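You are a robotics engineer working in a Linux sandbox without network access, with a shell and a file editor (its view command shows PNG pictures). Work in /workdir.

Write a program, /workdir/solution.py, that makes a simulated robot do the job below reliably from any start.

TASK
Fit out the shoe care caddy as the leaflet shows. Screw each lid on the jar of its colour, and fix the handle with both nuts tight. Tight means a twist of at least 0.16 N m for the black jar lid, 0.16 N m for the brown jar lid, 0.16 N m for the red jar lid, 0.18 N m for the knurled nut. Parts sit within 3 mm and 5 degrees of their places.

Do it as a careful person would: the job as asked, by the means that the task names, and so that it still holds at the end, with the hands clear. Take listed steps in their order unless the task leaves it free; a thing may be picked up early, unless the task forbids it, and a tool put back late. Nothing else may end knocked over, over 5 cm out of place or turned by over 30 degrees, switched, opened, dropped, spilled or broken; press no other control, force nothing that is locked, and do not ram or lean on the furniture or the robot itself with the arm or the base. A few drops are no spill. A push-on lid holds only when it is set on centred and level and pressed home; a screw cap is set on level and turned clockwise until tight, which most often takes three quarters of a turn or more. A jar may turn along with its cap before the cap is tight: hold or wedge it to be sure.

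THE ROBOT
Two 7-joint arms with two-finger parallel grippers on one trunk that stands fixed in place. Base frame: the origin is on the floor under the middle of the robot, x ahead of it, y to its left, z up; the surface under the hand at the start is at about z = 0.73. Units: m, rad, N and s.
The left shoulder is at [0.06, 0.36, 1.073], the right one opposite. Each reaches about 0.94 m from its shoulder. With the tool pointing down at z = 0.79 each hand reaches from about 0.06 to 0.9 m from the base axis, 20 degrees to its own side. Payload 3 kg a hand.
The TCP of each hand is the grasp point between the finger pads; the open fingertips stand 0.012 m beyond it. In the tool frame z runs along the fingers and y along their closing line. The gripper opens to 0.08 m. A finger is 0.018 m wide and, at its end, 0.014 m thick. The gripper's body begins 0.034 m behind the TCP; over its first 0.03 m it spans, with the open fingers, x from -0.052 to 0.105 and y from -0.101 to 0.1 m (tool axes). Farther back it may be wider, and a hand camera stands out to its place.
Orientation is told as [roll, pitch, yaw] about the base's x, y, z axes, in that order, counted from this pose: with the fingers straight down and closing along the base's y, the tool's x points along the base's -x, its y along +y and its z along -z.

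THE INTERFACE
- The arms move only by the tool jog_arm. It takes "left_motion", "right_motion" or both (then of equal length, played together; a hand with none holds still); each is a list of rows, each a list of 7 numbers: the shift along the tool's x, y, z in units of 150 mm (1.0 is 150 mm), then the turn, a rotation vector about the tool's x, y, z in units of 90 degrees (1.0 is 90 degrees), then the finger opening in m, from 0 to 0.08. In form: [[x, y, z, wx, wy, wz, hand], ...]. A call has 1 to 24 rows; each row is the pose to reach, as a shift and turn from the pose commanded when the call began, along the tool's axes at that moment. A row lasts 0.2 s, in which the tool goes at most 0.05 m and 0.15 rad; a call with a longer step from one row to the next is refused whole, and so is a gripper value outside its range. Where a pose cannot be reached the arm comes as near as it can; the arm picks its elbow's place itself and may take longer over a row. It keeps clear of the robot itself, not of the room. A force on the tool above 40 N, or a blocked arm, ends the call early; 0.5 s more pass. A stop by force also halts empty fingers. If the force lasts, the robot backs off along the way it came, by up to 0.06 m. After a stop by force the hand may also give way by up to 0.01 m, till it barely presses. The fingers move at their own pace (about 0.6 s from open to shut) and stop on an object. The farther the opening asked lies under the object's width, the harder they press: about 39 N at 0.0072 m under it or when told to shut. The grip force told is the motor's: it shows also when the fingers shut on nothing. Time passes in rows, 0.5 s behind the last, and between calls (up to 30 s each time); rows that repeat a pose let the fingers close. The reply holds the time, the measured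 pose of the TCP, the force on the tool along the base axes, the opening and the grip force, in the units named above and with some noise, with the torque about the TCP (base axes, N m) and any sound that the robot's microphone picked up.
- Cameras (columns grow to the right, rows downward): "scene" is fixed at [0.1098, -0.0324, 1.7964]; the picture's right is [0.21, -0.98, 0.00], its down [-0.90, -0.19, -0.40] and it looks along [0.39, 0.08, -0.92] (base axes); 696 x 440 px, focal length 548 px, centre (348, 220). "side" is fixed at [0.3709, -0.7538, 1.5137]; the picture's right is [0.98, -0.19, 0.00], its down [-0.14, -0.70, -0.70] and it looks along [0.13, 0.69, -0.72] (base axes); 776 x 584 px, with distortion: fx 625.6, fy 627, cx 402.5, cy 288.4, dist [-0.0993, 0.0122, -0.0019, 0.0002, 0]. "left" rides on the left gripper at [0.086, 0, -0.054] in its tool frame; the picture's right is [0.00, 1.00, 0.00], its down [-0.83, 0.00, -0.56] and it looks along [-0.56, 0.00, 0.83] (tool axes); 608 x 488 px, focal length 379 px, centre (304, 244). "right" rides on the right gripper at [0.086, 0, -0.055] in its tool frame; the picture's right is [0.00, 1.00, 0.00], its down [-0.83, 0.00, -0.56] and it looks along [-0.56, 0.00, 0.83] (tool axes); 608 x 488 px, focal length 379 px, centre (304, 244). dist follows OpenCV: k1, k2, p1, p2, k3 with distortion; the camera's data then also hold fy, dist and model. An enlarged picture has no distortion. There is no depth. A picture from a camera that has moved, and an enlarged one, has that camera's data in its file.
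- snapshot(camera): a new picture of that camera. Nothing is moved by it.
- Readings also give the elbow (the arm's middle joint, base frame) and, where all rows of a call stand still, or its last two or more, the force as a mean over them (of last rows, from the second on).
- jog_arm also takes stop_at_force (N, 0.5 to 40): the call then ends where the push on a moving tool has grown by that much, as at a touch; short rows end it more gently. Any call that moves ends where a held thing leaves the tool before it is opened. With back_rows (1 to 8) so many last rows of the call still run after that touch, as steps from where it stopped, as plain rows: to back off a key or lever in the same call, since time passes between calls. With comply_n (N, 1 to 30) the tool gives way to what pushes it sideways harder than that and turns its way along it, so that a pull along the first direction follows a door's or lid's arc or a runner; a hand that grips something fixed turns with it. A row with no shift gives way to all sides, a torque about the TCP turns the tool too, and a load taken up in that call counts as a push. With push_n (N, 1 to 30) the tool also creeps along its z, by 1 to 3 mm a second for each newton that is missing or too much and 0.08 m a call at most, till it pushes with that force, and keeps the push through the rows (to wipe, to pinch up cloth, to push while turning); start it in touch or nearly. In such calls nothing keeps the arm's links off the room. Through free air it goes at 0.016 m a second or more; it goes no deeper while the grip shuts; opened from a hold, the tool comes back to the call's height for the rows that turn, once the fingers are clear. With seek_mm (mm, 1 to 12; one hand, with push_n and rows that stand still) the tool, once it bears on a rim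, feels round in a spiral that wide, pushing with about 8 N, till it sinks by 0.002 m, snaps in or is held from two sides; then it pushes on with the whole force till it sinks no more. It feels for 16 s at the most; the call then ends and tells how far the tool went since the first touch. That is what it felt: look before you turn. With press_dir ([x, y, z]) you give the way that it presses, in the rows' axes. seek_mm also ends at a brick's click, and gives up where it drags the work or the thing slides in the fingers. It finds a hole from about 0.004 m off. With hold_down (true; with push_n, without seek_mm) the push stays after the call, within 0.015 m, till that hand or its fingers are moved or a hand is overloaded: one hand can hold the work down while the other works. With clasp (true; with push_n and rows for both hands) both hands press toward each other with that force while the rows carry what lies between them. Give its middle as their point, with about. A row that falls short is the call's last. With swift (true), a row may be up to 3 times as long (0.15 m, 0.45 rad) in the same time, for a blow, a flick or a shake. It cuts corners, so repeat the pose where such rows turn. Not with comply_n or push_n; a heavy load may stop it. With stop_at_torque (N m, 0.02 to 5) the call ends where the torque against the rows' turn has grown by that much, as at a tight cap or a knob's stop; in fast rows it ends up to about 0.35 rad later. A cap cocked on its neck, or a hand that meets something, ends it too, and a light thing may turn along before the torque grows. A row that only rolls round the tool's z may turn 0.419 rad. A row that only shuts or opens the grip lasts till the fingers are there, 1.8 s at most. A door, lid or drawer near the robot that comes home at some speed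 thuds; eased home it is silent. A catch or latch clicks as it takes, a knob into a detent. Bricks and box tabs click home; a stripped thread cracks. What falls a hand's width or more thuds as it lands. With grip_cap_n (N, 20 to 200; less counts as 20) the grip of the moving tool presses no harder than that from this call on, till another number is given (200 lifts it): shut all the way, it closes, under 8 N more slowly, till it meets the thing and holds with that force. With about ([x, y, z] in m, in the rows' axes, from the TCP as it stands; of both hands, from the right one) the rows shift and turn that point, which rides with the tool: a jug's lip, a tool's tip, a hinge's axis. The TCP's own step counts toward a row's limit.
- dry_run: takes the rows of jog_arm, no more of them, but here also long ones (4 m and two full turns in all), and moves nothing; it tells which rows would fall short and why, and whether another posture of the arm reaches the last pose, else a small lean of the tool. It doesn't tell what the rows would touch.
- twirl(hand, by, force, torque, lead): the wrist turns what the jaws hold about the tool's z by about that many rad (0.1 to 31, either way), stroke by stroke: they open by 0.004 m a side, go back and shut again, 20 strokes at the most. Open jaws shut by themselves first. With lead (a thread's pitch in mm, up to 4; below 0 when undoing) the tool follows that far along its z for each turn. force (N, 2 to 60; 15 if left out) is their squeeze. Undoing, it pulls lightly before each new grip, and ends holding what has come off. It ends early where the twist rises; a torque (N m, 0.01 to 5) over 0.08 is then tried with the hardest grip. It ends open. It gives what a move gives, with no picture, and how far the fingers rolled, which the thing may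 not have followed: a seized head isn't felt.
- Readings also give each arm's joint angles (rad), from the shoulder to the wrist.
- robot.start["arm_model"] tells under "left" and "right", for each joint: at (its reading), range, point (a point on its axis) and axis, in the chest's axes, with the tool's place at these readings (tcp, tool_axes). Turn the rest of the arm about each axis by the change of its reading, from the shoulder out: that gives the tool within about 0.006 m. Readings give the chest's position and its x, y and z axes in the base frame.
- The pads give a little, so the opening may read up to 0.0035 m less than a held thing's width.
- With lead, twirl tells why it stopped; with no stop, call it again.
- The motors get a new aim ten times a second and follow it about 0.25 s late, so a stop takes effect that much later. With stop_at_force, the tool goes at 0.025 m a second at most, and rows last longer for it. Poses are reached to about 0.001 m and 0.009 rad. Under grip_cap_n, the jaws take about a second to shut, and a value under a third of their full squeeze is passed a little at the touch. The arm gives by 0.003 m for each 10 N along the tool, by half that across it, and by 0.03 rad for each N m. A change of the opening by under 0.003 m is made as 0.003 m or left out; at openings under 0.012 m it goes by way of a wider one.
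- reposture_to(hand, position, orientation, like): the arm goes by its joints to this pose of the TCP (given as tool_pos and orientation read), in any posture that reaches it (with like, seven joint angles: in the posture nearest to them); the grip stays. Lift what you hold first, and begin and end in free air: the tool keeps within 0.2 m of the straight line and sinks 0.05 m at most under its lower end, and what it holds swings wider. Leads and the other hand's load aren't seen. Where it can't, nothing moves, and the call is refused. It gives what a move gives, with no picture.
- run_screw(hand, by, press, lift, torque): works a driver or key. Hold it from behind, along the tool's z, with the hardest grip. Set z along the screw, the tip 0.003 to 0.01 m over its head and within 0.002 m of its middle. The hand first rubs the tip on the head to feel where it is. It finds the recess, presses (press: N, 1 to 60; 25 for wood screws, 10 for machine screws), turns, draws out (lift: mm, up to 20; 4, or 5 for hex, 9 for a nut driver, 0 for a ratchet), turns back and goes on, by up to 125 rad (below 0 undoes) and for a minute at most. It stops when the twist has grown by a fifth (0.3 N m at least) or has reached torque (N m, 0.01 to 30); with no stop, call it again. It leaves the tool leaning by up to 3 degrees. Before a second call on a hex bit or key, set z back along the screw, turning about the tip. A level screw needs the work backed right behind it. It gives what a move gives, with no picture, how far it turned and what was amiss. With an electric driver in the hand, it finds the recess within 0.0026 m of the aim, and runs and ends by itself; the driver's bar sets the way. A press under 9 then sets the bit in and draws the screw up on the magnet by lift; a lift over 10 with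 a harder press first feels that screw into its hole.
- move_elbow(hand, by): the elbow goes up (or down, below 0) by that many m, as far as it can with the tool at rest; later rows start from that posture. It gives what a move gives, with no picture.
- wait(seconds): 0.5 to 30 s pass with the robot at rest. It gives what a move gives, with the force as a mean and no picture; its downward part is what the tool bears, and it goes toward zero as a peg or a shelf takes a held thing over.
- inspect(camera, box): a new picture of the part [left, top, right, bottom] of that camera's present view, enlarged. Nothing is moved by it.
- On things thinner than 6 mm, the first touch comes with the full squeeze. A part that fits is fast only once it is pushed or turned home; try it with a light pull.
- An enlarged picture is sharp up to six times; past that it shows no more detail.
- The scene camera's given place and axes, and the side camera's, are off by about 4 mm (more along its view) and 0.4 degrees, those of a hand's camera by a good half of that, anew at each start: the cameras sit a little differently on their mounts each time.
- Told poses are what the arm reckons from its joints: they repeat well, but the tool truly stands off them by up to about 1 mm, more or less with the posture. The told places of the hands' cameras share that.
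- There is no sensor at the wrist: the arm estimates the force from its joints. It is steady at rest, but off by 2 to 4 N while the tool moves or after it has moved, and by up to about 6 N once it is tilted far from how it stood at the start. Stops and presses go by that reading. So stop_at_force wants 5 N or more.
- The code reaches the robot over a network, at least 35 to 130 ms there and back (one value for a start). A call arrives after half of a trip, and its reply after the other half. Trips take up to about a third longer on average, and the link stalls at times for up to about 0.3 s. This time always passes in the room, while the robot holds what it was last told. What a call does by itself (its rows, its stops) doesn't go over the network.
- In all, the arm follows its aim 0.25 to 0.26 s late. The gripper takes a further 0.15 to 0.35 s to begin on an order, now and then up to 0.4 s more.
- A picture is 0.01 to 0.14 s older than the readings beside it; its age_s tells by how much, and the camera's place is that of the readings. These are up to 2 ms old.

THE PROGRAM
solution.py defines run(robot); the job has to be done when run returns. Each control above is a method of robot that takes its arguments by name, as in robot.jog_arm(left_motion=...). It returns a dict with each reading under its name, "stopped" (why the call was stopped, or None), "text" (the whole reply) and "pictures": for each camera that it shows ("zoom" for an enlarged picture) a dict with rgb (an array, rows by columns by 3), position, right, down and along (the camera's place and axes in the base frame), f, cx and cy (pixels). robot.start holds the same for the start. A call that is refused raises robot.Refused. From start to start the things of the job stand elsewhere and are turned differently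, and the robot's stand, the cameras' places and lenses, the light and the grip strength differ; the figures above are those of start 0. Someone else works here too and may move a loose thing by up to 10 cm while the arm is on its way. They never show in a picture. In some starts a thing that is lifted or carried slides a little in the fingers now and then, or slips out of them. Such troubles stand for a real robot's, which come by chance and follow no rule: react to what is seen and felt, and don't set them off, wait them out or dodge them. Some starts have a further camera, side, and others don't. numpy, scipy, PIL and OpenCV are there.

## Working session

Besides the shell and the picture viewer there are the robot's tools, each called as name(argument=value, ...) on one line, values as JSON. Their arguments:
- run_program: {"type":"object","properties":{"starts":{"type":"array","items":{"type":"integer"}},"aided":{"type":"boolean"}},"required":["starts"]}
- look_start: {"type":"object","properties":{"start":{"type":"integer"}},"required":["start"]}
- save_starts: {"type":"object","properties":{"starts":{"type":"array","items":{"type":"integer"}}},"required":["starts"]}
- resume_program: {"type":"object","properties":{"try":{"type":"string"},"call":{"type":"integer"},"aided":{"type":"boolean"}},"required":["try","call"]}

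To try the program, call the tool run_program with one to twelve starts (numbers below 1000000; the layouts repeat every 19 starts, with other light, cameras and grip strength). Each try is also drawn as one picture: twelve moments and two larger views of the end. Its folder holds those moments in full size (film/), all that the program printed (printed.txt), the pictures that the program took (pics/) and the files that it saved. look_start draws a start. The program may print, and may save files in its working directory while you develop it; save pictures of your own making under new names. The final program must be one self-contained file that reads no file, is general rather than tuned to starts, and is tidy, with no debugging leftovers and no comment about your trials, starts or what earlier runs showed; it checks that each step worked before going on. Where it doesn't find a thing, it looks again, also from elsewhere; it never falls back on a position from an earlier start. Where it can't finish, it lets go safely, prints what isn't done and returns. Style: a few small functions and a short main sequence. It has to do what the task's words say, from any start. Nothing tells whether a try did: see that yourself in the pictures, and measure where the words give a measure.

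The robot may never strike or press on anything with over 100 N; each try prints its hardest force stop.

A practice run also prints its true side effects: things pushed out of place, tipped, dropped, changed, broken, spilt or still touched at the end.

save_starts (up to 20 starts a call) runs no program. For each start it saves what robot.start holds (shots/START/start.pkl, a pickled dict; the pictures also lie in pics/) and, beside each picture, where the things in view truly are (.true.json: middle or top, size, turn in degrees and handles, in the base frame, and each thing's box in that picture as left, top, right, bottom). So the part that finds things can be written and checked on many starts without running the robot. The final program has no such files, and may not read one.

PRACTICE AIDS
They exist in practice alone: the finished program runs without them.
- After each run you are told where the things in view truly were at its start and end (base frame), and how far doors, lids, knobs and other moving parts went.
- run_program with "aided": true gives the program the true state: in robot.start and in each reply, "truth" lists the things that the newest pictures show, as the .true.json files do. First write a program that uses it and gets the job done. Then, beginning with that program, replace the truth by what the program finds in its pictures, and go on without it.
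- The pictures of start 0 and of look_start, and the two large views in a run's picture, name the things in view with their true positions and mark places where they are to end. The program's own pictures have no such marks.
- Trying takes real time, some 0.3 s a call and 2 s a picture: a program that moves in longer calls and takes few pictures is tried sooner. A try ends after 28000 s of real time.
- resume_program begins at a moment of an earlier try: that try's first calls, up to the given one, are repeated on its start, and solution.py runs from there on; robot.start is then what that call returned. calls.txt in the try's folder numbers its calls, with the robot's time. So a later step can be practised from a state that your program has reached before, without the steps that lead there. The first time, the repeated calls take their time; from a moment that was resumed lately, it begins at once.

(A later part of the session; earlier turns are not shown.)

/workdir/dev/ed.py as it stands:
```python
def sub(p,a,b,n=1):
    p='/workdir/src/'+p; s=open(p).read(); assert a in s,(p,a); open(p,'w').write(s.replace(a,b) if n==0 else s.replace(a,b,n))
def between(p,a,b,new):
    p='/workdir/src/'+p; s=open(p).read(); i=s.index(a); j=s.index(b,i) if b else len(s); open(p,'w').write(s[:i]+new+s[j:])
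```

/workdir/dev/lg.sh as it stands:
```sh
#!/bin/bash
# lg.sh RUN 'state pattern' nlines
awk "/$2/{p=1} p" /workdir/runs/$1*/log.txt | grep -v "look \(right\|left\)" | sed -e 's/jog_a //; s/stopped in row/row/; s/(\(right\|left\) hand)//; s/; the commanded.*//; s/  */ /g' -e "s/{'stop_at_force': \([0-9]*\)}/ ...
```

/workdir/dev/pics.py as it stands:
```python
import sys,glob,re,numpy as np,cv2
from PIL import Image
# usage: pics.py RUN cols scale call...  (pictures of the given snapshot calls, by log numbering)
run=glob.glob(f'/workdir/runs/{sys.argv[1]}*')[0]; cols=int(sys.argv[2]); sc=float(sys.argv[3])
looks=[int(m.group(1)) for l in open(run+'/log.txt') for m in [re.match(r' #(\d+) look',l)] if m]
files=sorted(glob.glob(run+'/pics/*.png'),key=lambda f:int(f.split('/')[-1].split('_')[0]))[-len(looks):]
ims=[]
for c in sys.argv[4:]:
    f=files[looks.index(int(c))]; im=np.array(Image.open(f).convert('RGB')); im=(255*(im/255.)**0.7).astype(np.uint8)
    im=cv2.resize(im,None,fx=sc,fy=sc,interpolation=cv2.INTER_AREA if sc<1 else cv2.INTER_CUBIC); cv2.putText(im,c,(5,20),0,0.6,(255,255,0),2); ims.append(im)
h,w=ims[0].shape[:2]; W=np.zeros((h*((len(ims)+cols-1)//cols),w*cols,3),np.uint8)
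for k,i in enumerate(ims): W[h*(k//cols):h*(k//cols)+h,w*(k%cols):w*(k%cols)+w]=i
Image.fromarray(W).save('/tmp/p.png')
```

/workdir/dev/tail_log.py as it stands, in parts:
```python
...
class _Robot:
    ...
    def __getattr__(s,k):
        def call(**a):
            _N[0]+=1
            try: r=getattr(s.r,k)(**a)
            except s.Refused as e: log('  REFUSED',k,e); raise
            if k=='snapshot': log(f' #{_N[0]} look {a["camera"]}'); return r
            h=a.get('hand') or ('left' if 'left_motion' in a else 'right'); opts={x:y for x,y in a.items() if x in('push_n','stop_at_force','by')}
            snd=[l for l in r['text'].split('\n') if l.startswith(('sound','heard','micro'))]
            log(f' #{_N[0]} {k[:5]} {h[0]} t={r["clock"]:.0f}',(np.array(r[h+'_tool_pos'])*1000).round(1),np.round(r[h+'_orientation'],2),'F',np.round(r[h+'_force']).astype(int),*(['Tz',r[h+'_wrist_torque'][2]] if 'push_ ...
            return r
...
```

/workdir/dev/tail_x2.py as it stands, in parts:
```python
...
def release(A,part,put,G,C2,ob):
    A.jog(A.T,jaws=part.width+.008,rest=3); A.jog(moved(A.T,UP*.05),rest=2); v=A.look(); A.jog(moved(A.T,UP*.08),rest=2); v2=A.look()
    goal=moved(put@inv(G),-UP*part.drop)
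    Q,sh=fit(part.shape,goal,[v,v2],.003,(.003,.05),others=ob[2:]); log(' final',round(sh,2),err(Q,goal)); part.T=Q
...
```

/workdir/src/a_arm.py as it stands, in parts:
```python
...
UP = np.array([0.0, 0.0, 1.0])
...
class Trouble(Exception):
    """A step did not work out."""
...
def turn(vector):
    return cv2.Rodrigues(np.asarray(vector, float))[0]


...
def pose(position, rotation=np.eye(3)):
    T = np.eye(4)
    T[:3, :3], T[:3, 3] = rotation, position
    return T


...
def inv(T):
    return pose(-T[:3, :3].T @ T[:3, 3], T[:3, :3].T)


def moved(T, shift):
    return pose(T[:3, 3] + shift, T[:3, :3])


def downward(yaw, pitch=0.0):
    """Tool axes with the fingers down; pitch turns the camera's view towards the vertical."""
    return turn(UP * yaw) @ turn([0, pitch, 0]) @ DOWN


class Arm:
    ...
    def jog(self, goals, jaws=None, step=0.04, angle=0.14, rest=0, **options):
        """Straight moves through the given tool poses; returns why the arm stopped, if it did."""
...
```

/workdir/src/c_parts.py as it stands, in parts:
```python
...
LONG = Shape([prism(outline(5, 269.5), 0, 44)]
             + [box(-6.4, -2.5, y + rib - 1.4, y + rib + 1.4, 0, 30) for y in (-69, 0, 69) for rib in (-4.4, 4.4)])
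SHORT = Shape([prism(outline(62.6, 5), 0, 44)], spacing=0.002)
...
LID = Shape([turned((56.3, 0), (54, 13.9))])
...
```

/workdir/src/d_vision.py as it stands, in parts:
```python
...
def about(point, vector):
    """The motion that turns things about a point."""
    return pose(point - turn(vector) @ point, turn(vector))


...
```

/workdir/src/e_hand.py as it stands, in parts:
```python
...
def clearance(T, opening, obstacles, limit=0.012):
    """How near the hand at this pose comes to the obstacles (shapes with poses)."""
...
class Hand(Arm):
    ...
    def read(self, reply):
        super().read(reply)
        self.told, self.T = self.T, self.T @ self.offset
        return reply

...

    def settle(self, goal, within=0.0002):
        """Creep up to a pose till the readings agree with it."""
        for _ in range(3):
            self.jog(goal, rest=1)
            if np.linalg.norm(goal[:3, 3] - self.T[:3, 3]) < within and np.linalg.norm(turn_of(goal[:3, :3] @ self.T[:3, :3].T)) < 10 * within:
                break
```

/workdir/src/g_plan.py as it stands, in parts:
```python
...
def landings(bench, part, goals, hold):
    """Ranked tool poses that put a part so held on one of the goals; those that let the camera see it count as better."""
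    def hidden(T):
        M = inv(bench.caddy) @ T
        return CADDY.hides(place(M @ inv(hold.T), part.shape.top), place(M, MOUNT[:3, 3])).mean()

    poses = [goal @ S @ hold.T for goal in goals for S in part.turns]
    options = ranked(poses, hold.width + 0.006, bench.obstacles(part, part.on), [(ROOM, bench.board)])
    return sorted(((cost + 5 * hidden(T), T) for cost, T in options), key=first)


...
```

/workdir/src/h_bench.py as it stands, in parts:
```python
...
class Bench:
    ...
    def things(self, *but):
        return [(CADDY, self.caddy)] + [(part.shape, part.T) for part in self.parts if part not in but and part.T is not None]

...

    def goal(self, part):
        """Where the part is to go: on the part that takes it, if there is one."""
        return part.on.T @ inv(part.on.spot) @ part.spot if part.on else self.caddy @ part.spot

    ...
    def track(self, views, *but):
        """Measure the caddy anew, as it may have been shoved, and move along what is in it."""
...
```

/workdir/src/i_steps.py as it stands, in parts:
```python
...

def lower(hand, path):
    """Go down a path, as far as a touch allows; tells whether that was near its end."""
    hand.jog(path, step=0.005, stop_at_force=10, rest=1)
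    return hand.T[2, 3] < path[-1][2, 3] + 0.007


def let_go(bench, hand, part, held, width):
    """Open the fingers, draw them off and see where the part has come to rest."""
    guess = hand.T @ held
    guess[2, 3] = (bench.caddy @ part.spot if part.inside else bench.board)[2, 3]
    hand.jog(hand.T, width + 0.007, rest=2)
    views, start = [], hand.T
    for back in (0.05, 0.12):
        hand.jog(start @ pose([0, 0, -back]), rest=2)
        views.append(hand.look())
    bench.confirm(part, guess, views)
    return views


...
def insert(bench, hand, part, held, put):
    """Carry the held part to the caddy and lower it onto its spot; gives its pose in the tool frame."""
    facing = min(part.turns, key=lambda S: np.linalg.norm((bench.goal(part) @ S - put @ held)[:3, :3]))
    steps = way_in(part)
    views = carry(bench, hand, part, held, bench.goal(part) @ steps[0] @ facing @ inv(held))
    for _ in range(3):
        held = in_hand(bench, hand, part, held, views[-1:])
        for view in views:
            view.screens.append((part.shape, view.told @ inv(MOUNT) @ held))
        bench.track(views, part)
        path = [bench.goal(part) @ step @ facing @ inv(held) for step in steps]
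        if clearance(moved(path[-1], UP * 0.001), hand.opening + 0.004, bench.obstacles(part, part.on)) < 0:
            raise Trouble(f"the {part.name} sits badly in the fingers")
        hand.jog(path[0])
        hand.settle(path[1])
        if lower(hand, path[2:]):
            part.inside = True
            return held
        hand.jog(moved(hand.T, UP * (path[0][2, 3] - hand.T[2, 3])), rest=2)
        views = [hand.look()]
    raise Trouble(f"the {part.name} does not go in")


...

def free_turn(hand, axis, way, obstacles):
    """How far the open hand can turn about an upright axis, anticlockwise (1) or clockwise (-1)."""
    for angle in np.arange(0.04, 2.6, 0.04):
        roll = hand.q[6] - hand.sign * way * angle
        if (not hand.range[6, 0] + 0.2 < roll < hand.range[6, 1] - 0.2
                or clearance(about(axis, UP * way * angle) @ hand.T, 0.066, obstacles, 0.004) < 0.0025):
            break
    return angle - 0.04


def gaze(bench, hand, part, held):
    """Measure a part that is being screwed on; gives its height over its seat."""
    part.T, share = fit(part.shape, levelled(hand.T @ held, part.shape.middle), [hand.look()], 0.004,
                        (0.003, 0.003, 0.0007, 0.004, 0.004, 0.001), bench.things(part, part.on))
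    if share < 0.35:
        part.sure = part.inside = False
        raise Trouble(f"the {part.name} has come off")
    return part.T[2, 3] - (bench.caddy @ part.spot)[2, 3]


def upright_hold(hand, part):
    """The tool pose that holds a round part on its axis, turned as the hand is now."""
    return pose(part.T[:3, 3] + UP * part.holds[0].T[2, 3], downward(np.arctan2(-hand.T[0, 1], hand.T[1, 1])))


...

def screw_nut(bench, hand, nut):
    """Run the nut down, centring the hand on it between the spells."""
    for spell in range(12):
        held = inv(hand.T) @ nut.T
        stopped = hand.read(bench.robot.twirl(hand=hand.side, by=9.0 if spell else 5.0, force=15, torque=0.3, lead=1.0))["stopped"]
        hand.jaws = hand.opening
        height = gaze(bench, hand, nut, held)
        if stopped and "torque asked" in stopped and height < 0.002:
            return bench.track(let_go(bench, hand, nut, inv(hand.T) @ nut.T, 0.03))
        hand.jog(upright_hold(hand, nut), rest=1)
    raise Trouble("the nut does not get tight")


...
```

```bash
cd /workdir; dev/lg.sh 025_start40 'STATE .* short' 125 130 | grep -v "repos"
```

```text
STATE 112 short divider
== short divider right direct=True cost=2.4 hold=0.28 take [-108. -204. 42. -3. -20. 3141.] put [ -43. 71. 49. 3. 2. -3141.] 1s
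 #113 r t=178 [523.5 41.2 969.9] [0. 0. 1.57] F [ 0 1 -1] op=19.3 
 #115 r t=183 [ 409.2 -165.3 902.5] [-0.02 -0. 3.14] F [2 0 0] op=19.3 
 #117 r t=184 [ 409.5 -165.1 843.1] [-0.01 0. -3.14] F [0 0 1] op=19.3 
 fit SHORT n=2 r=5 share=0.90 [ 0.6 -0.3 0. 1.2 0. -1.9]
 fit SHORT n=2 r=5 share=0.90 [ 0.3 0. -0.4 7.6 5.7 -5.1]
 #119 r t=185 [ 410.1 -164.2 808.7] [-0. 0. -3.14] F [0 0 1] op=19.3 
 #120 r t=187 [ 410.3 -164. 783.2] [0. 0. 3.14] F [0 1 2] op=19.3 sf8 
 #121 r t=189 [ 410.2 -164. 783.3] [ 0. -0. 3.14] F [1 1 1] op=4.3 
 fit SHORT n=1 r=2 share=0.88 [ 0.4 0.2 0.2 1.6 -0.7 0.4]
 fit SHORT n=1 r=6 share=0.90 [ -1. 0.4 1. 1.8 -13. -6.1]
 #123 r t=191 [463. -41.1 882.9] [ 0. -0. 3.14] F [1 0 0] op=0.0 row 10 : the held thing left the tool
## the short divider did not get there: row 10 : the held thing left the tool
 #124 r t=193 [463.3 -41.2 882.8] [ 0. -0. 3.14] F [0 1 0] op=7.9 
 #125 r t=194 [463.3 -41.1 970.6] [ 0. -0. 3.14] F [ 1 1 -1] op=7.9 
 #127 r t=201 [459.6 -5.9 949.7] [-0. 0. -1.1] F [0 0 1] op=7.9 
 #130 r t=205 [532. -40.8 950.5] [ 0. 0.5 -0. ] F [0 0 1] op=7.9 
 #133 r t=208 [439. -40.9 950.4] [0. 0. 0.] F [2 1 1] op=7.9 
 #136 r t=212 [463.4 -76.8 950.9] [-0. -0. 1.2] F [0 0 0] op=7.9 
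 #139 r t=215 [491.2 -54.4 950.3] [0. 0.1 2.4] F [-1 0 1] op=7.9 
 locate short divider 0.52 [ -2. -33. 33.] [ 0.37 -0. 0.93] 15s
 #142 r t=237 [ 431.7 46.4 1040.8] [ 0. -0. -1.09] F [1 0 0] op=7.9 
 #145 r t=241 [ 455.7 -40.5 1056.1] [-0. 0.25 -0. ] F [0 1 1] op=7.9 
 #148 r t=243 [ 379. -40.8 1042. ] [-0. 0. 0.] F [ 1 0 -1] op=7.9 
 #151 r t=247 [ 441.1 -133.1 1040.2] [ 0. -0. 1.2] F [0 2 1] op=7.9 
 #154 r t=250 [ 527.5 -87.3 1049.4] [-0.01 0.1 2.4 ] F [0 0 0] op=7.9 
 locate short divider 0.54 [ 155. -170. 9.] [-0.02 0.05 1. ] 2s
== short divider right direct=True cost=2.5 hold=0.46 take [ 154. -162. 30. -166. 143. 1524.] put [ -37. 71. 50. 238. 2. -3132.] 1
 #156 r t=255 [ 527.5 -87.3 1049.4] [-0.01 0.1 2.4 ] F [0 0 0] op=19.1 
 #158 r t=258 [668.9 -98.5 887.7] [-0.02 0.2 1.53] F [1 1 1] op=19.1 
 #160 r t=259 [ 671.6 -110.6 828.9] [-0.02 0.2 1.52] F [1 1 1] op=19.1 
 fit SHORT n=2 r=5 share=0.60 [-1.4 1.2 0. 0. 0.1 40.5]
 fit SHORT n=2 r=5 share=0.66 [-1.4 1.1 1.2 3.6 -1.4 40. ]
 #162 r t=260 [ 668.6 -115.4 795.3] [-0.02 0.2 1.57] F [0 1 2] op=19.1 
 #163 r t=262 [ 670.3 -121.4 770.2] [-0.02 0.2 1.57] F [0 1 3] op=19.1 sf8 
 #164 r t=264 [ 670.3 -121.3 770.3] [-0.02 0.2 1.57] F [0 1 3] op=0.0 
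## the fingers did not close on the short divider
 #165 r t=265 [ 670.3 -121.3 770.3] [-0.02 0.2 1.57] F [0 1 3] op=7.9 
 #166 r t=267 [ 669.6 -118.1 970.2] [-0.02 0.2 1.57] F [1 0 0] op=7.9 
 #168 r t=272 [558.4 -95. 949.9] [ 0. -0. -1.1] F [1 0 1] op=7.9 
 #171 r t=276 [ 631.5 -128.4 949.7] [0. 0.5 0. ] F [1 0 1] op=7.9 
 #174 r t=279 [ 539. -129.4 950.3] [ 0. -0. -0.] F [ 1 -1 0] op=7.9 
 #177 r t=283 [ 562.5 -164.4 950.2] [-0. 0. 1.2] F [0 0 2] op=7.9 
 #180 r t=286 [ 591.5 -142.6 950.1] [-0. 0.1 2.39] F [1 0 1] op=7.9 
 locate short divider 0.65 [ 8. -36. 31.] [ 0.13 -0.01 0.99] 12s
== short divider right direct=True cost=5.1 hold=0.46 take [ 11. -28. 52. -7. 218. 1576.] put [ -37. 71. 50. 238. 2. -3132.] 1s
 #182 r t=300 [ 591.2 -141.9 970.1] [-0. 0.1 2.39] F [ 2 0 -1] op=19.1 
 #184 r t=304 [543.3 28.5 909.1] [0.14 0.14 1.59] F [0 0 1] op=19.1 
 #186 r t=305 [536.2 19.8 851.7] [0.13 0.15 1.59] F [0 0 2] op=19.1 
 fit SHORT n=2 r=5 share=0.68 [-0.4 6.8 -0. -0.1 -0.3 -0.6]
 fit SHORT n=2 r=5 share=0.77 [ -0.7 -0.7 -5.3 -6.4 -17.3 -8.3]
 #188 r t=306 [529.6 14.9 811.5] [0.12 0.15 1.58] F [1 1 2] op=19.1 
 #189 r t=308 [526.9 11.6 787.4] [0.12 0.14 1.58] F [1 0 2] op=19.1 sf8 
 #190 r t=310 [527. 12. 788.] [0.1 0.14 1.58] F [0 0 4] op=5.0 
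 fit SHORT n=1 r=2 share=0.72 [ 0. 0. -0.1 2.8 0.7 -3.2]
 fit SHORT n=1 r=6 share=0.82 [18.7 -1.2 -3.2 34.8 67.2 -8.3]
 #192 r t=314 [462.6 111.9 859.2] [0.02 0.06 3.13] F [ 2 -1 -1] op=4.5 
 #194 r t=315 [461.5 110.7 840.9] [0.01 0.08 3.14] F [1 1 0] op=4.5 
 fit SHORT n=1 r=2 share=0.76 [ 0.3 -0. -0.1 -0.5 0.3 3.7]
 fit SHORT n=1 r=6 share=0.76 [15.9 -0.3 1.2 5. 39.1 10.2]
 fit CADDY n=2 r=2 share=0.63 [-0.8 1. 0.3 1.3 0.5 6.6]
 #196 r t=319 [368.7 40.3 843.6] [0.02 0.07 3.14] F [2 0 0] op=4.5 
 #198 r t=320 [367.8 40.4 821.4] [0.02 0.09 3.14] F [0 0 3] op=4.5 
 fit SHORT n=2 r=2 share=0.78 [ 0.6 -0. -0.1 -1.9 0.6 6.1]
 fit SHORT n=2 r=6 share=0.81 [ 17. 1.1 0.6 -28.5 89.8 7.2]
 #200 r t=322 [367.4 39.8 803. ] [0.01 0.08 3.14] F [-1 0 4] op=4.5 sf10 row 6 : TOUCH
 #201 r t=324 [367.3 40.4 802.8] [0.02 0.08 3.14] F [0 0 2] op=12.4 
 #202 r t=325 [363.4 40.5 852. ] [0.01 0.08 3.13] F [ 1 0 -1] op=12.4 
 #204 r t=326 [358.3 42.8 922.7] [0.02 0.08 3.14] F [ 0 0 -1] op=12.4 
 fit SHORT n=2 r=5 share=0.57 [10. -0.4 0. 0.8 -0.1 16.8]
 fit SHORT n=2 r=5 share=0.65 [ 5.3 -0.6 4.3 -1.7 19.4 2.1]
## the short divider sits badly in the fingers
 #206 r t=328 [358.4 42.8 922.6] [0.02 0.08 3.14] F [ 0 0 -1] op=20.6 
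 #207 r t=329 [357. 43. 970.3] [0.02 0.08 3.14] F [ 1 -1 -2] op=20.6 
== short divider left direct=True cost=2.3 hold=0.28 take [-133. -1. 47. 30. 3. 3138.] put [ -45. 72. 49. 2. 4. -3135.] 1s
 #208 r t=332 [356.8 42.7 970.2] [0.02 0.08 3.14] F [ 1 0 -1] op=79.8 
 #210 r t=336 [ 329.7 -659.3 1120. ] [0. 0. 0.] F [2 0 0] op=79.8 
 #211 l t=337 [ 419. 339.8 1249.8] [ 0. -0. 0.] F [1 0 0] op=18.7 
 #213 l t=342 [386.4 40. 906.4] [ 0.01 -0.02 3.14] F [1 2 0] op=18.7 
 #215 l t=344 [385.6 39.4 846.7] [ 0.01 -0.02 3.14] F [2 0 1] op=18.7 
 fit SHORT n=2 r=5 share=0.55 [ 10.3 -0.7 0. -0.5 -0.1 -26.7]
 fit SHORT n=2 r=5 share=0.60 [ 7.8 -1.8 5.4 -24.6 -9.3 -15.6]
 #217 l t=345 [395. 38.9 811.5] [-0.01 0. 3.12] F [ 2 1 -1] op=18.7 
 #218 l t=347 [394.4 38.9 786.4] [0. 0. 3.12] F [0 0 0] op=18.7 sf8 
 #219 l t=348 [394.3 38.8 786.4] [0. 0. 3.11] F [-1 1 1] op=8.1 
## the fingers did not close on the short divider
 #220 l t=350 [394.4 38.8 786.5] [0. 0. 3.11] F [-1 1 1] op=16.1 
 #221 l t=352 [393.7 39.3 969. ] [0. 0. 3.11] F [-2 1 -1] op=16.1 
 #223 l t=359 [389.2 2.6 949.3] [0. 0. 1.1] F [0 2 1] op=16.1 
 #226 l t=363 [461.2 38.1 949.2] [0. 0.51 0. ] F [0 1 1] op=16.1 
 #229 l t=366 [369.2 38.2 949.9] [ 0. 0. -0.] F [1 0 0] op=16.1 
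 #232 l t=369 [393.3 73.9 949.8] [ 0. 0. -1.21] F [1 1 1] op=16.1 
 #235 l t=373 [423.6 51.6 950.2] [-0.01 0.1 -2.4 ] F [-1 -1 0] op=16.1 
 locate short divider 0.53 [-251. -2. 25.] [-0.21 0.02 0.98] 2s
== short divider right direct=True cost=2.7 hold=0.46 take [ -247. -1. 47. 93. -25. -3139.] put [ -39. 72. 50. 3. -151. 7.] 1s
 #237 l t=377 [423.1 52.1 969.2] [-0.01 0.1 -2.4 ] F [ 3 -1 1] op=79.5 
 #239 l t=381 [ 418.4 340.7 1250.6] [ 0. -0. -0.] F [ 1 0 -1] op=79.5 
 #240 r t=382 [ 329.1 -659.9 1120.2] [-0.01 0. 0. ] F [1 0 0] op=18.4 
```

View /workdir/runs/025_start40/film.png

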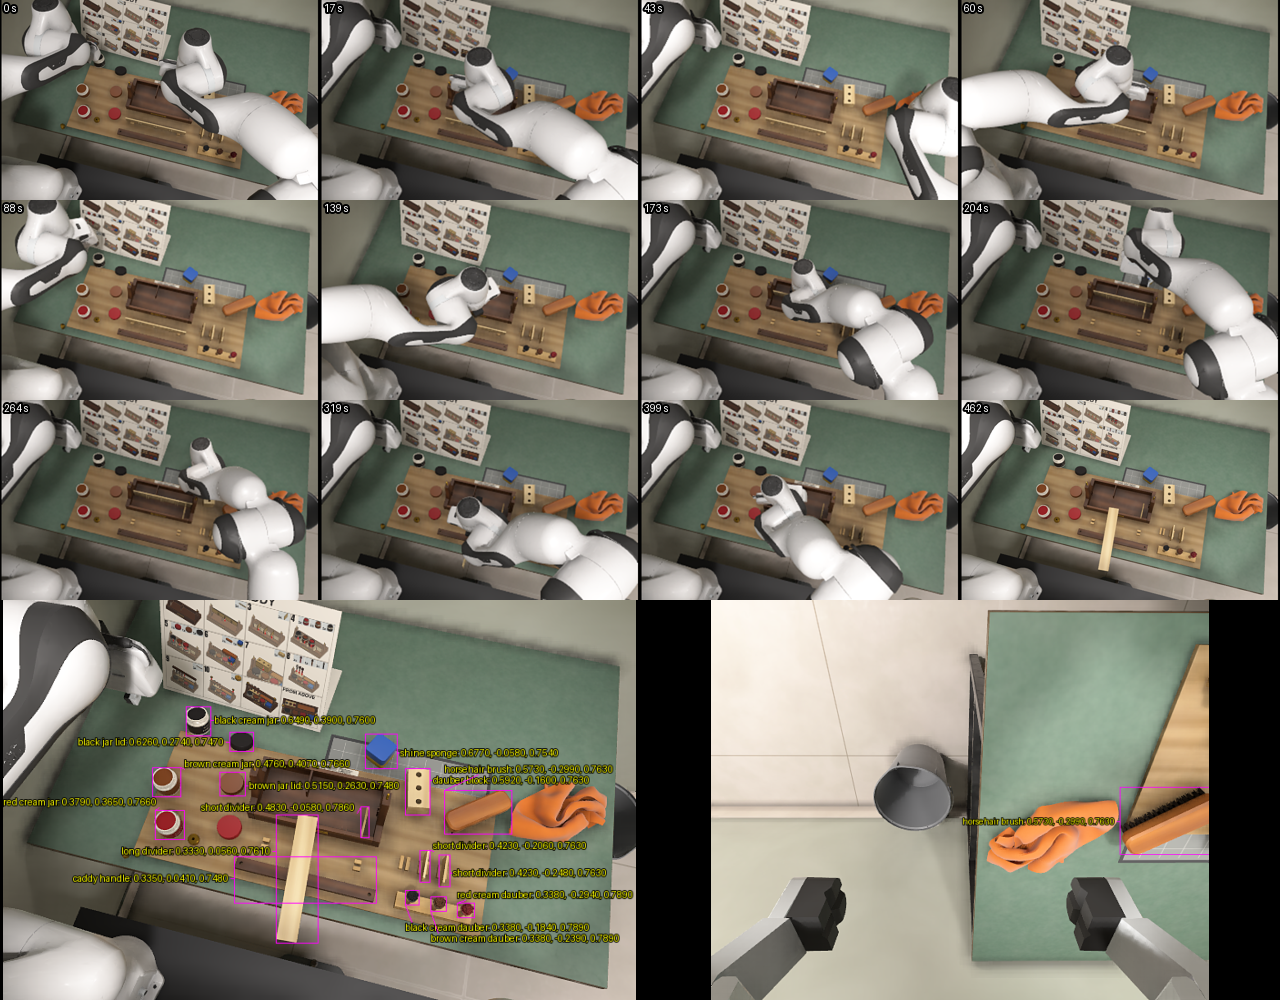

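```bash
cd /workdir; dev/lg.sh 025_start38 'STATE .* black lid' 62 150 | grep -v "repos"; grep -n "40 N\|above" runs/025_start38/log.txt | cut -c1-200
```

```text
STATE 307 black lid
== black lid left direct=True cost=2.4 hold=0.00 take [ 87. 248. 20. 2. -12. -2409.] put [ -28. 103. 70. -2. -3. -2788.] 1s
 #308 l t=420 [537. -43.6 970.2] [-0. 0.01 2.35] F [ 0 0 -2] op=68.8 
 #310 l t=423 [655.4 239. 880.7] [ 0.01 -0. -2.42] F [ 0 0 -1] op=68.8 
 #312 l t=425 [654.5 239.5 820.5] [ 0.01 -0.01 -2.41] F [ 0 0 -1] op=68.8 
 fit LID n=2 r=5 share=0.72 [ 0.2 -0.1 0. 0.1 0.2 -11.3]
 fit LID n=2 r=5 share=0.74 [ 0.2 -0.1 0.1 -9.2 36.5 69.5]
 #314 l t=426 [655.9 238.9 785.6] [ 0. -0. -2.42] F [ 0 0 -1] op=68.8 
 #315 l t=428 [655. 239.4 760.6] [-0. 0. -2.42] F [ 0 -1 -1] op=68.8 sf8 
 #316 l t=429 [655. 239.3 760.7] [-0. 0. -2.42] F [ 0 -1 -1] op=54.8 
 fit LID n=1 r=2 share=0.68 [-0.7 -0.5 0.2 0.7 2. 0. ]
 fit LID n=1 r=6 share=0.70 [-1.3 -0.5 0.5 2.4 -1.3 -0.1]
 #318 l t=433 [541.2 94.1 920.8] [-0. 0. -2.79] F [ 0 1 -2] op=54.8 
 #320 l t=435 [540.3 94.2 836.4] [ 0. 0. -2.79] F [ 1 0 -1] op=54.8 
 fit LID n=1 r=2 share=0.79 [-0.2 -0.1 0.1 -0.3 0.2 -0. ]
 fit LID n=1 r=6 share=0.78 [-0.2 -0.2 0.1 -1.6 -0.3 -0.4]
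 fit CADDY n=2 r=2 share=0.78 [-0.2 0.1 -0.1 0.7 -1.1 1.5]
 #322 l t=436 [540.1 94.3 835.5] [ 0. 0. -2.79] F [ 0 0 -1] op=54.8 
 #323 l t=437 [540.4 94.2 822.9] [ 0. 0. -2.79] F [ 0 0 -1] op=54.8 
 #324 l t=438 [540.4 94.3 822.8] [-0. -0. -2.79] F [ 0 -1 -2] op=54.8 
 #325 l t=439 [540.5 95.3 823. ] [ 0. 0. -2.79] F [ 0 -1 -2] op=54.8 
 #326 l t=440 [541.2 93.9 813. ] [ 0. 0. -2.79] F [-1 0 -1] op=54.8 sf10 row 4 : TOUCH
 #327 l t=441 [541.8 93.4 812.1] [ 0. 0. -2.79] F [-9 4 22] Tz 0.0 op=54.9 {'push_n': 27} 
 #328 l t=442 [541.6 93.4 812.2] [ 0. 0. -2.79] F [-1 0 3] op=54.8 
 #329 l t=444 [541.6 93.4 812.2] [ 0. 0. -2.79] F [-1 0 -1] op=65.8 
 #330 l t=446 [541.6 93.4 812.2] [ 0. 0. -2.79] F [-1 0 -1] op=65.8 
 fit LID n=1 r=4 share=0.78 [ 0. 0.2 0.3 0. 0.7 -0. ]
 #332 l t=447 [540.7 93.8 810.9] [-0. -0. -2.78] F [ 0 0 -1] op=65.7 
 #333 l t=448 [540.7 93.7 811. ] [-0. -0. -2.79] F [ 0 -1 -1] op=54.7 
 #334 l t=450 [536.6 95. 811.2] [-0. -0. -2.79] F [ 1 -1 -1] op=54.7 
 #335 l t=450 [537.1 94.7 810.9] [-0. -0. -2.79] F [-7 4 23] Tz -0.3 op=54.7 {'push_n': 27} 
 #336 l t=451 [537.1 94.7 811.1] [-0. -0. -2.79] F [ 1 -1 3] op=54.7 
 #337 l t=453 [537.5 94.7 811. ] [-0. -0. -2.79] F [ 0 -1 -1] op=65.7 
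 #338 l t=454 [537.5 94.7 811. ] [-0. -0. -2.79] F [ 0 -1 -2] op=65.7 
 fit LID n=1 r=4 share=0.80 [-0.4 0.7 0.3 -0.1 0.9 -0. ]
 #340 l t=456 [537.6 94.7 810.7] [ 0. -0. -2.79] F [0 0 0] op=65.6 
 #341 l t=458 [537.6 94.8 810.9] [ 0. -0. -2.79] F [-1 0 1] op=54.7 
 #342 l t=459 [537.6 94.8 810.9] [ 0. -0. -2.79] F [-1 0 1] op=54.7 
 #343 l t=460 [538. 94.6 810.5] [ 0. -0. -2.79] F [-8 4 23] Tz -0.15 op=54.7 {'push_n': 27} 
 #344 l t=461 [538. 94.7 810.7] [ 0.01 -0. -2.79] F [-1 0 2] op=54.7 
 #345 l t=462 [538.1 94.6 810.8] [ 0. -0. -2.79] F [ 0 0 -2] op=65.7 
 #346 l t=464 [538.2 94.6 810.8] [ 0. -0. -2.79] F [ 0 0 -2] op=65.7 
 fit LID n=1 r=4 share=0.76 [ 1.6 -5. -0.2 0.4 0.2 -0. ]
 #348 l t=465 [539.6 90.1 810.9] [ 0. 0. -2.79] F [0 0 1] op=65.7 
 #349 l t=467 [539.9 89.9 811.6] [ 0. 0. -2.78] F [2 1 3] op=54.8 
 #350 l t=468 [538.4 93.7 811.4] [ 0. -0. -2.79] F [ 1 -2 3] op=54.8 
 #351 l t=469 [538.6 93.6 810.9] [ 0. 0. -2.79] F [-5 2 24] Tz -0.06 op=54.7 {'push_n': 27} 
 #352 l t=470 [538.5 93.8 811.1] [ 0. 0. -2.79] F [ 2 -2 2] op=54.6 
 #353 l t=472 [538.2 93.9 811. ] [ 0. 0. -2.79] F [ 1 0 -2] op=65.6 
 #354 l t=473 [538.3 93.9 811.1] [ 0. 0. -2.79] F [ 1 0 -2] op=65.6 
 fit LID n=1 r=4 share=0.79 [ 0.9 -2.8 -0.3 -0.1 0.2 -0. ]
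 #356 l t=474 [538.9 91.5 810.8] [-0. -0. -2.79] F [1 1 0] op=65.6 
 #357 l t=476 [538.8 91.1 811.7] [-0. -0.01 -2.79] F [-1 1 1] op=54.8 
 #358 l t=477 [537.2 95.2 811.3] [ 0. -0.01 -2.79] F [ 1 -2 1] op=54.8 
 #359 l t=478 [537.7 94.9 810.8] [-0. -0.01 -2.78] F [-5 4 23] Tz -0.32 op=54.7 {'push_n': 27} 
 #360 l t=478 [537.5 95.1 811. ] [ 0. -0.01 -2.79] F [ 2 -1 2] op=54.7 
 #361 l t=480 [537.1 95.3 810.9] [ 0. -0.01 -2.79] F [ 0 0 -2] op=65.7 
 #362 l t=482 [537.1 95.2 811. ] [ 0. -0.01 -2.79] F [ 0 0 -2] op=65.7 
 fit LID n=1 r=4 share=0.79 [-3.2 4.6 -0.1 0.2 -0.5 0. ]
 #364 l t=483 [534.8 99. 810.8] [ 0. 0. -2.79] F [ 1 -1 0] op=65.9 
 #365 l t=484 [534.2 99.1 811.1] [ 0. -0. -2.79] F [ 0 -2 1] op=54.7 
530: #377 jog_a l t=497 [538.3  94.7 811.1] [ 0.    0.   -2.79] F [ 1 -1 -2] op=65.7  stopped in row 1 (left hand): the force on the tool passed its limit at 40 N (the readings are from after the 
```

```bash
cd /workdir; dev/lg.sh 025_start38 'STATE .* short' 55 130 | grep -v "repos" | tail -42
```

```text
 #108 r t=172 [520.8 60.4 854.2] [0.01 0. 3.14] F [-1 0 1] op=4.4 
 #110 r t=173 [521.6 59.9 842.6] [ 0.01 0. -3.13] F [-1 0 0] op=4.4 
 fit SHORT n=1 r=2 share=0.88 [ 0.1 0.2 0.1 -1.7 0.1 0.9]
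 fit SHORT n=1 r=6 share=0.89 [ -0.5 0.3 0.7 -5. -30.1 0.5]
 fit CADDY n=2 r=2 share=0.85 [-0.1 -0.2 -0.3 1.3 -0. -1.9]
 #112 r t=174 [521.6 59.8 842.7] [-0. 0. 3.14] F [-1 -1 0] op=4.4 
 #113 r t=175 [520.7 60.8 830.9] [0.01 0. 3.14] F [-2 -2 1] op=4.4 
 #114 r t=176 [521.7 60.4 830.8] [0.01 0. 3.14] F [-1 -1 1] op=4.4 
 #115 r t=177 [521.6 60.5 830.8] [0.01 0. 3.14] F [-1 -1 1] op=4.4 
 #116 r t=179 [524.4 59.4 822.1] [ 0. 0. -3.13] F [-1 -1 1] op=4.5 sf10 row 6 : TOUCH
 #117 r t=180 [524.5 59.7 843. ] [ 0. 0. -3.14] F [ 0 -1 0] op=4.4 
 fit SHORT n=1 r=2 share=0.72 [ 0. 0.3 -0. -2.6 0.2 0.8]
 fit SHORT n=1 r=6 share=0.78 [ 0.4 0.5 0.5 -10.4 -8.9 2.9]
 fit CADDY n=1 r=2 share=0.85 [-0. -0.1 -0.2 0.6 0. -0.2]
 #119 r t=181 [520.9 60.6 842.7] [0.01 0. 3.14] F [-1 0 0] op=4.4 
 #120 r t=182 [520.6 59.6 830.3] [0. 0. 3.14] F [-1 0 2] op=4.4 
 #121 r t=183 [521.4 61.1 830.7] [-0. -0. 3.14] F [-2 0 1] op=4.4 
 #122 r t=184 [521.3 60. 830.7] [0.01 0. 3.14] F [-1 0 0] op=4.4 
 #123 r t=186 [525.3 60.7 819.8] [0. 0. 3.14] F [-2 0 1] op=4.5 sf10 row 6 : TOUCH
 #124 r t=187 [524.9 60.1 843.6] [0. 0. 3.14] F [0 0 0] op=4.4 
 fit SHORT n=1 r=2 share=0.70 [-0.1 0.1 0.1 -1.3 -0.5 0.1]
 fit SHORT n=1 r=6 share=0.70 [ 2.2 0.1 1.7 -6. 24. 4.2]
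 fit CADDY n=1 r=2 share=0.83 [-0.2 0.1 0. 0.1 0.1 -0. ]
 #126 r t=188 [521.5 59.5 842.7] [-0. -0. 3.14] F [0 0 1] op=4.4 
 #127 r t=189 [520.4 60.3 830.2] [ 0. 0. -3.13] F [-1 -1 0] op=4.4 
 #128 r t=190 [521.5 59.7 831.2] [0. 0. 3.14] F [0 1 0] op=4.4 
 #129 r t=191 [520.5 60.1 830.1] [0. 0. 3.14] F [-1 0 0] op=4.4 
 #130 r t=193 [525.3 60. 819.1] [-0. -0. 3.14] F [-1 0 0] op=4.5 sf10 row 6 : TOUCH
 #131 r t=194 [525. 60.8 843. ] [-0. -0. 3.14] F [-1 0 0] op=4.4 
 #133 r t=198 [ 459.6 -213.9 847. ] [ 0.01 0. -3.14] F [ 0 -1 0] op=4.4 
 #135 r t=199 [ 459.6 -214.1 822.8] [ 0. 0. -3.14] F [0 0 0] op=4.4 
 fit SHORT n=2 r=2 share=0.68 [ 0.1 0.3 0.2 -1.1 -0.8 0.9]
 fit SHORT n=2 r=6 share=0.76 [ -7. 0.6 0.7 -9.5 -52.9 1.9]
 #137 r t=202 [ 463.1 -213.9 789.8] [ 0. 0.04 -3.14] F [-1 -1 0] op=4.5 sf10 row 9 : TOUCH
 #138 r t=204 [ 463.2 -213.9 789.8] [ 0. 0.04 -3.14] F [-1 -1 0] op=12.4 
 #139 r t=205 [ 460.8 -213.8 840.6] [ 0. 0.04 -3.14] F [-2 1 0] op=12.4 
 #141 r t=206 [ 457.6 -213.9 909.6] [ 0. 0.04 -3.14] F [-1 -1 1] op=12.4 
 fit SHORT n=2 r=5 share=0.83 [ 2.7 -0.1 -0. -0.4 -0. 0.4]
 fit SHORT n=2 r=5 share=0.83 [ 2.7 -0. -0.8 -0.2 -6.3 -0.6]
## the short divider does not go in
 #143 r t=208 [ 457.7 -213.9 909.6] [ 0. 0.04 -3.14] F [-1 -1 1] op=20.4 
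 #144 r t=209 [ 456.4 -213.8 970.2] [ 0. 0.04 -3.14] F [-1 0 0] op=20.4 
```

```bash
cd /workdir; python3 - <<'E'
exec(open('/workdir/dev/ed.py').read())
sub('e_hand.py','''    def settle(''','''    def release(self, opening):
        """Open the fingers; first only just, so that what they held cannot spring aside."""
        self.jog(self.T, min(self.opening + 0.002, opening - 0.003), rest=1)
        self.jog(self.T, opening, rest=1)

    def unload(self):
        self.jog(moved(self.T, UP * 0.0004 * max(self.force[2], 0)))

    def settle(''')
sub('g_plan.py','''    poses = [goal @ S @ hold.T for goal''','''    def cramped(T):
        turned_on = (about(T[:3, 3], UP * angle) @ T for angle in (-0.5, -0.2, 0.2, 0.5) if part.shape is LID and hold in part.holds[:1])
        return sum(clearance(other, 0.066, bench.round_lid(part), 0.004) < 0.003 for other in turned_on)

    poses = [goal @ S @ hold.T for goal''')
sub('g_plan.py',"if part.shape is LID and hold in part.holds[:1])","if part.shape is LID)")
sub('g_plan.py','cost + 5 * hidden(T), T)','cost + 3 * hidden(T) + 2 * cramped(T), T)')
sub('g_plan.py','those that let the camera see it count as better."""','better ones leave it in view, and a lid room to turn."""')
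sub('h_bench.py','''    def goal(''','''    def round_lid(self, lid):
        """What stands high enough to be in the way of fingers that turn a lid."""
        return [thing for thing in self.things(lid, lid.on) if thing[0] not in (LONG, SHORT)]

    def goal(''')
between('i_steps.py','def lower(','def let_go(','''def lower(hand, path, feel=False):
    """Go down a path, as far as a touch allows, and feel for the way on if asked to; tells whether it got near the end."""
    hand.jog(path, step=0.005, stop_at_force=10, rest=1)
    if feel and hand.T[2, 3] > path[-1][2, 3] + 0.007:
        hand.jog(hand.T, rest=1, push_n=10, seek_mm=3, press_dir=(-hand.T[2, :3]).tolist())
        hand.unload()
    return hand.T[2, 3] < path[-1][2, 3] + 0.007


''')
sub('i_steps.py','if lower(hand, path[2:]):','if lower(hand, path[2:], feel=part.drop < 0):')
sub('i_steps.py','    hand.jog(hand.T, width + 0.007, rest=2)\n','    hand.release(width + 0.007)\n')
between('i_steps.py','def free_turn(','def gaze(','''def free_turn(hand, T, way, obstacles):
    """How far the open hand can turn from a pose near its present one, anticlockwise (1) or clockwise (-1)."""
    for angle in np.arange(0.03, 2.6, 0.03):
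        roll = hand.q[6] - hand.sign * way * angle
        if (not hand.range[6, 0] + 0.2 < roll < hand.range[6, 1] - 0.2
                or clearance(about(T[:3, 3], UP * way * angle) @ T, 0.066, obstacles, 0.004) < 0.003):
            break
    return angle - 0.03


''')
between('i_steps.py','def upright_hold(','def screw_nut(','''def upright_hold(hand, part, point):
    """The tool pose that holds a round part, standing on this point, by its axis; turned as the hand is now."""
    return pose(point + UP * part.holds[0].T[2, 3], downward(np.arctan2(-hand.T[0, 1], hand.T[1, 1])))


def grip_anew(bench, hand, lid):
    """Open, turn back and shut on the lid, then slide its jar to the middle of the compartment; gives the lid's height over its seat."""
    middle = np.r_[(bench.caddy @ lid.spot)[:2, 3], lid.T[2, 3]]
    hand.release(0.066)
    grip = upright_hold(hand, lid, middle)
    hand.jog([about(middle, UP * angle) @ grip for angle in np.linspace(0, free_turn(hand, grip, 1, bench.round_lid(lid)), 4)], rest=1)
    hand.jog(hand.T, 0.0, rest=2)
    height = gaze(bench, hand, lid, inv(hand.T) @ pose(middle))
    held = inv(hand.T) @ lid.T
    hand.jog(moved(hand.T, (middle - lid.T[:3, 3]) * [1, 1, 0]), rest=1)
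    lid.T = hand.T @ held
    return height


def screw_lid(bench, hand, lid):
    """Turn the lid in strokes, pressing so that the jar stays put, till two strokes running end on the torque."""
    tight = 0
    for _ in range(45):
        held = inv(hand.T) @ lid.T
        turns = np.arange(free_turn(hand, hand.T, -1, bench.round_lid(lid)), 0, -0.04 if tight else -0.1)[::-1]
        stroke = [about(lid.T[:3, 3], -UP * angle) @ hand.T for angle in turns[:20]]
        stopped = hand.jog([hand.T] * 2 + stroke + stroke[-1:] * 2, push_n=27, stop_at_torque=0.3)
        hand.unload()
        lid.T = hand.T @ held
        tight = tight + 1 if grip_anew(bench, hand, lid) < 0.002 and stopped and "torque" in stopped else 0
        if tight == 2:
            views = let_go(bench, hand, lid, inv(hand.T) @ lid.T, 0.057)
            lid.on.T = lid.T @ inv(lid.spot) @ lid.on.spot
            return bench.track(views)
    raise Trouble(f"the {lid.name} does not get tight")


''')
sub('i_steps.py','hand.jog(upright_hold(hand, nut), rest=1)','hand.jog(upright_hold(hand, nut, nut.T[:3, 3]), rest=1)')
E
sed -i "s/if x in('push_n','stop_at_force','by')/if x in('push_n','stop_at_force','by','seek_mm')/" dev/tail_log.py
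dev/mk.sh log; grep STATE runs/025_start38/log.txt | tr '\n' ';'; echo 025_start38/st/307.pkl > dev/resume.txt; sed -n '306,308p' runs/025_start38/calls.txt; grep -E "#30[5-8] " runs/025_start38/log.txt | cut -c1-40
```

```text
ok
STATE 70 long divider;STATE 97 short divider;STATE 168 short divider;STATE 192 short divider;STATE 216 black jar;STATE 258 brown jar;STATE 282 red jar;STATE 307 black lid;306 417.8 s jog_arm
307 417.9 s snapshot
308 419.8 s jog_arm
 #305 look left
 #306 jog_a l t=418 [536.4 -43.1 925.8] 
 #307 look left
 #308 jog_a l t=420 [537.  -43.6 970.2] 
```

resume_program(try="025_start38", call=307)

```text
start 38: the program ran to its end; ended at 783 s after 168 calls; force stops 0; side effects: none; picture: runs/026_start38/film.png
truly, at the start (base frame, m): long divider middle [0.441, -0.009, 0.763], turned -90.0 degrees; short divider middle [0.473, -0.214, 0.763], turned -90.0 degrees; short divider middle [0.473, -0.256, 0.763], turned -90.0 degrees; short divider middle [0.473, -0.298, 0.763], turned -90.0 degrees; black cream jar middle [0.621, 0.393, 0.763], turned 10.0 degrees; black cream dauber middle [0.388, -0.234, 0.789], turned -90.0 degrees; brown cream jar middle [0.527, 0.347, 0.766], turned -124.0 degrees; brown cream dauber middle [0.388, -0.289, 0.789], turned -90.0 degrees; red cream jar middle [0.375, 0.398, 0.762], turned -29.0 degrees; red cream dauber middle [0.388, -0.344, 0.789], turned -90.0 degrees; dauber block middle [0.558, -0.254, 0.763], turned -90.0 degrees; shine sponge middle [0.724, -0.301, 0.754], turned 131.0 degrees; horsehair brush middle [0.591, -0.391, 0.763], turned -175.0 degrees; caddy handle middle [0.385, -0.009, 0.748], turned -90.0 degrees; black jar lid middle [0.655, 0.239, 0.748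], turned -113.0 degrees; brown jar lid middle [0.538, 0.236, 0.748], turned -90.0 degrees
truly, at the end (base frame, m): long divider middle [0.57, -0.009, 0.771], turned -90.0 degrees; short divider middle [0.537, 0.06, 0.771], turned -90.0 degrees; short divider middle [0.537, -0.009, 0.771], turned -90.0 degrees; short divider middle [0.537, -0.077, 0.771], turned -90.0 degrees; black cream jar middle [0.537, 0.094, 0.774], turned -49.0 degrees; black cream dauber middle [0.388, -0.234, 0.789], turned -90.0 degrees; brown cream jar middle [0.537, 0.027, 0.774], turned -147.0 degrees; brown cream dauber middle [0.388, -0.289, 0.789], turned -90.0 degrees; red cream jar middle [0.536, -0.043, 0.774], turned -126.0 degrees; red cream dauber middle [0.388, -0.344, 0.789], turned -90.0 degrees; dauber block middle [0.558, -0.254, 0.763], turned -90.0 degrees; shine sponge middle [0.724, -0.301, 0.754], turned 131.0 degrees; horsehair brush middle [0.591, -0.391, 0.763], turned -175.0 degrees; caddy handle middle [0.385, -0.009, 0.748], turned -90.0 degrees; black jar lid middle [0.537, 0.094, 0.8], turned -147.0 degrees; brown jar lid middle [0.538, 0.236, 0.748], turned -90.0 degrees
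313s; the black lid has come off | the black lid is not where it should be | the black lid is not to be seen | no hand can take the black lid as it lies | no hand can take the black lid as it lies | no hand can take the black lid as it lies | Stopping: the black lid could not be fitted. Not done: black lid, brown lid, red lid, spon
```

```bash
cd /workdir; dev/lg.sh 026_start38 'STATE .* black lid' 80 150 | grep -v "repos" | awk 'NR==2||NR>18' | head -48
```

```text
== black lid left direct=True cost=6.7 hold=0.00 take [ 87. 248. 20. -4. -9. -1361.] put [ -28. 103. 70. -2. -1. -1741.] 1s
 #323 l t=438 [539.6 95.2 822.2] [-0. 0. -1.74] F [ 0 0 -1] op=54.9 
 #324 l t=439 [540.2 95.8 822.2] [-0. -0. -1.73] F [-1 -1 -1] op=54.9 
 #325 l t=440 [538.6 95.3 822.1] [-0. -0. -1.74] F [-1 0 -2] op=54.9 
 #326 l t=441 [539.7 95.3 812.4] [-0. 0. -1.74] F [-1 -1 4] op=54.9 sf10 
 #327 l t=443 [541. 94.6 807.8] [ 0. -0. -1.92] F [-7 2 20] Tz -0.28 op=55.0 {'push_n': 27} 
 #328 l t=444 [540.9 94.7 807.4] [ 0. 0. -1.92] F [0 0 3] op=54.8 
 #329 l t=446 [540.9 94.7 807.4] [ 0. 0. -1.92] F [ 0 0 -1] op=56.9 
 #330 l t=447 [540.9 94.7 807.4] [ 0. 0. -1.92] F [ 0 0 -1] op=65.9 
 #331 l t=449 [536.8 96.1 806.2] [-0. -0. -1.44] F [ 0 0 -1] op=65.9 
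 #332 l t=451 [536.7 95.7 806.4] [-0. -0. -1.44] F [ 0 0 -1] op=55.0 
 fit LID n=1 r=4 share=0.28 [-0.6 2.8 0. -0.1 -0.1 -0. ]
## the black lid has come off
 #334 l t=453 [536.7 95.7 806.4] [-0. -0. -1.44] F [ 0 0 -1] op=63.0 
 #335 l t=454 [537.1 96.2 969.3] [-0. -0. -1.44] F [ 1 0 -2] op=63.0 
 #337 l t=460 [521.4 63.8 950. ] [0. 0. 1.1] F [-1 0 0] op=63.0 
 #340 l t=463 [591.3 99.2 949.6] [0. 0.5 0. ] F [0 0 0] op=63.0 
 #343 l t=466 [498.8 96.3 949.9] [-0. -0. 0.] F [ 1 0 -1] op=63.0 
 #346 l t=470 [523. 134.3 949. ] [-0. 0. -1.21] F [-1 0 -1] op=63.0 
 #349 l t=473 [551.4 111.7 949.4] [ 0. 0.1 -2.4] F [ 1 -1 -2] op=63.0 
 locate black lid 0.31 [81. 3. 31.] [ 0.89 -0.03 0.46] 6s
 #352 l t=486 [ 493.1 11. 1040.7] [ 0. -0. 1.1] F [ 1 0 -1] op=63.0 
 #355 l t=490 [ 515.8 98.7 1056.5] [-0. 0.26 -0. ] F [ 0 0 -1] op=63.0 
 #358 l t=492 [ 438.5 97.4 1041. ] [-0. 0. -0.] F [ 1 0 -3] op=63.0 
 #361 l t=496 [ 501.3 190.7 1041.2] [ 0. -0. -1.2] F [ 0 -1 -2] op=63.0 
 #364 l t=499 [ 587.2 144.3 1049.6] [-0. 0.1 -2.4] F [-1 -1 -1] op=63.0 
 locate black lid 0.53 [232. 208. 42.] [-0.31 0.95 -0.01] 15s
== black lid left direct=False cost=6.5 hold=1.66 take [ 229. 214. 44. -1356. 573. 1342.] put [-122. 330. 15. 388. -37. 2940.] 14s
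 #366 l t=530 [ 587.2 144.4 1049.6] [-0. 0.1 -2.4] F [-1 -1 -1] op=69.0 
 #368 l t=536 [752.5 312.5 812.2] [-1. 1.14 0.94] F [-1 1 -4] op=69.0 
 #370 l t=537 [773.7 258.3 798.9] [-0.98 1.14 0.96] F [-2 0 -2] op=69.0 
 fit LID n=2 r=5 share=0.14 [ 0.2 -0. -0. -0. -0. 11.3]
 fit LID n=2 r=5 share=0.14 [ 0.3 -0.5 -1.2 0.3 -0.5 -38.6]
## the black lid is not where it should be
 #372 l t=539 [773.6 258.4 798.8] [-0.98 1.14 0.96] F [-1 1 -4] op=77.0 
 #373 l t=540 [766.1 277.4 969.8] [-0.98 1.14 0.96] F [-1 0 -4] op=77.0 
 #375 l t=544 [610.1 164.2 949.8] [0. 0. 1.11] F [ 1 1 -1] op=77.0 
 #378 l t=548 [683. 198.8 951. ] [0. 0.5 0.01] F [-1 0 -1] op=77.0 
 #381 l t=551 [589.2 198.2 948.9] [ 0. -0. 0.] F [1 1 0] op=77.0 
 #384 l t=555 [615.7 235.5 949.4] [-0. 0. -1.2] F [ 1 0 -1] op=77.0 
 #387 l t=558 [643.7 212.3 949.2] [ 0. 0.1 -2.4] F [ 2 0 -1] op=77.0 
 locate black lid 0.36 [261. 304. -0.] [-0.01 -0.01 1. ] 11s
 #390 l t=575 [ 585. 110.9 1041.3] [0. 0. 1.1] F [ 2 0 -2] op=77.0 
 #393 l t=579 [ 607.5 199. 1055.9] [0. 0.24 0. ] F [ 0 0 -1] op=77.0 
```

```bash
cd /workdir; dev/lg.sh 026_start38 'STATE .* black lid' 19 150 | tail -9; python3 dev/pics.py 026_start38 3 0.8 321 333 341
```

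```text
 #316 l t=430 [655.1 239.8 760.1] [-0. 0. -1.31] F [ 1 -1 -2] op=54.9 
 fit LID n=1 r=2 share=0.82 [-0.4 0.2 0.1 -1.3 2. -0. ]
 fit LID n=1 r=6 share=0.83 [-0.4 0.2 0.1 -3.9 3.2 0.2]
 #318 l t=434 [539.3 95.8 920. ] [-0. -0. -1.74] F [ 1 0 -2] op=54.9 
 #320 l t=436 [539.5 95.2 836.1] [-0. -0. -1.74] F [ 0 0 -1] op=54.9 
 fit LID n=1 r=2 share=0.70 [ 0. 0. 0.1 -0.4 0.3 -0. ]
 fit LID n=1 r=6 share=0.71 [-0.1 -0. 0.2 -3.5 -0.3 -0.3]
 fit CADDY n=2 r=2 share=0.84 [-0.4 0.1 -0.4 1.3 -1.9 -0. ]
 #322 l t=437 [539.6 95.3 835. ] [-0. -0. -1.74] F [-1 0 -1] op=54.9 
```

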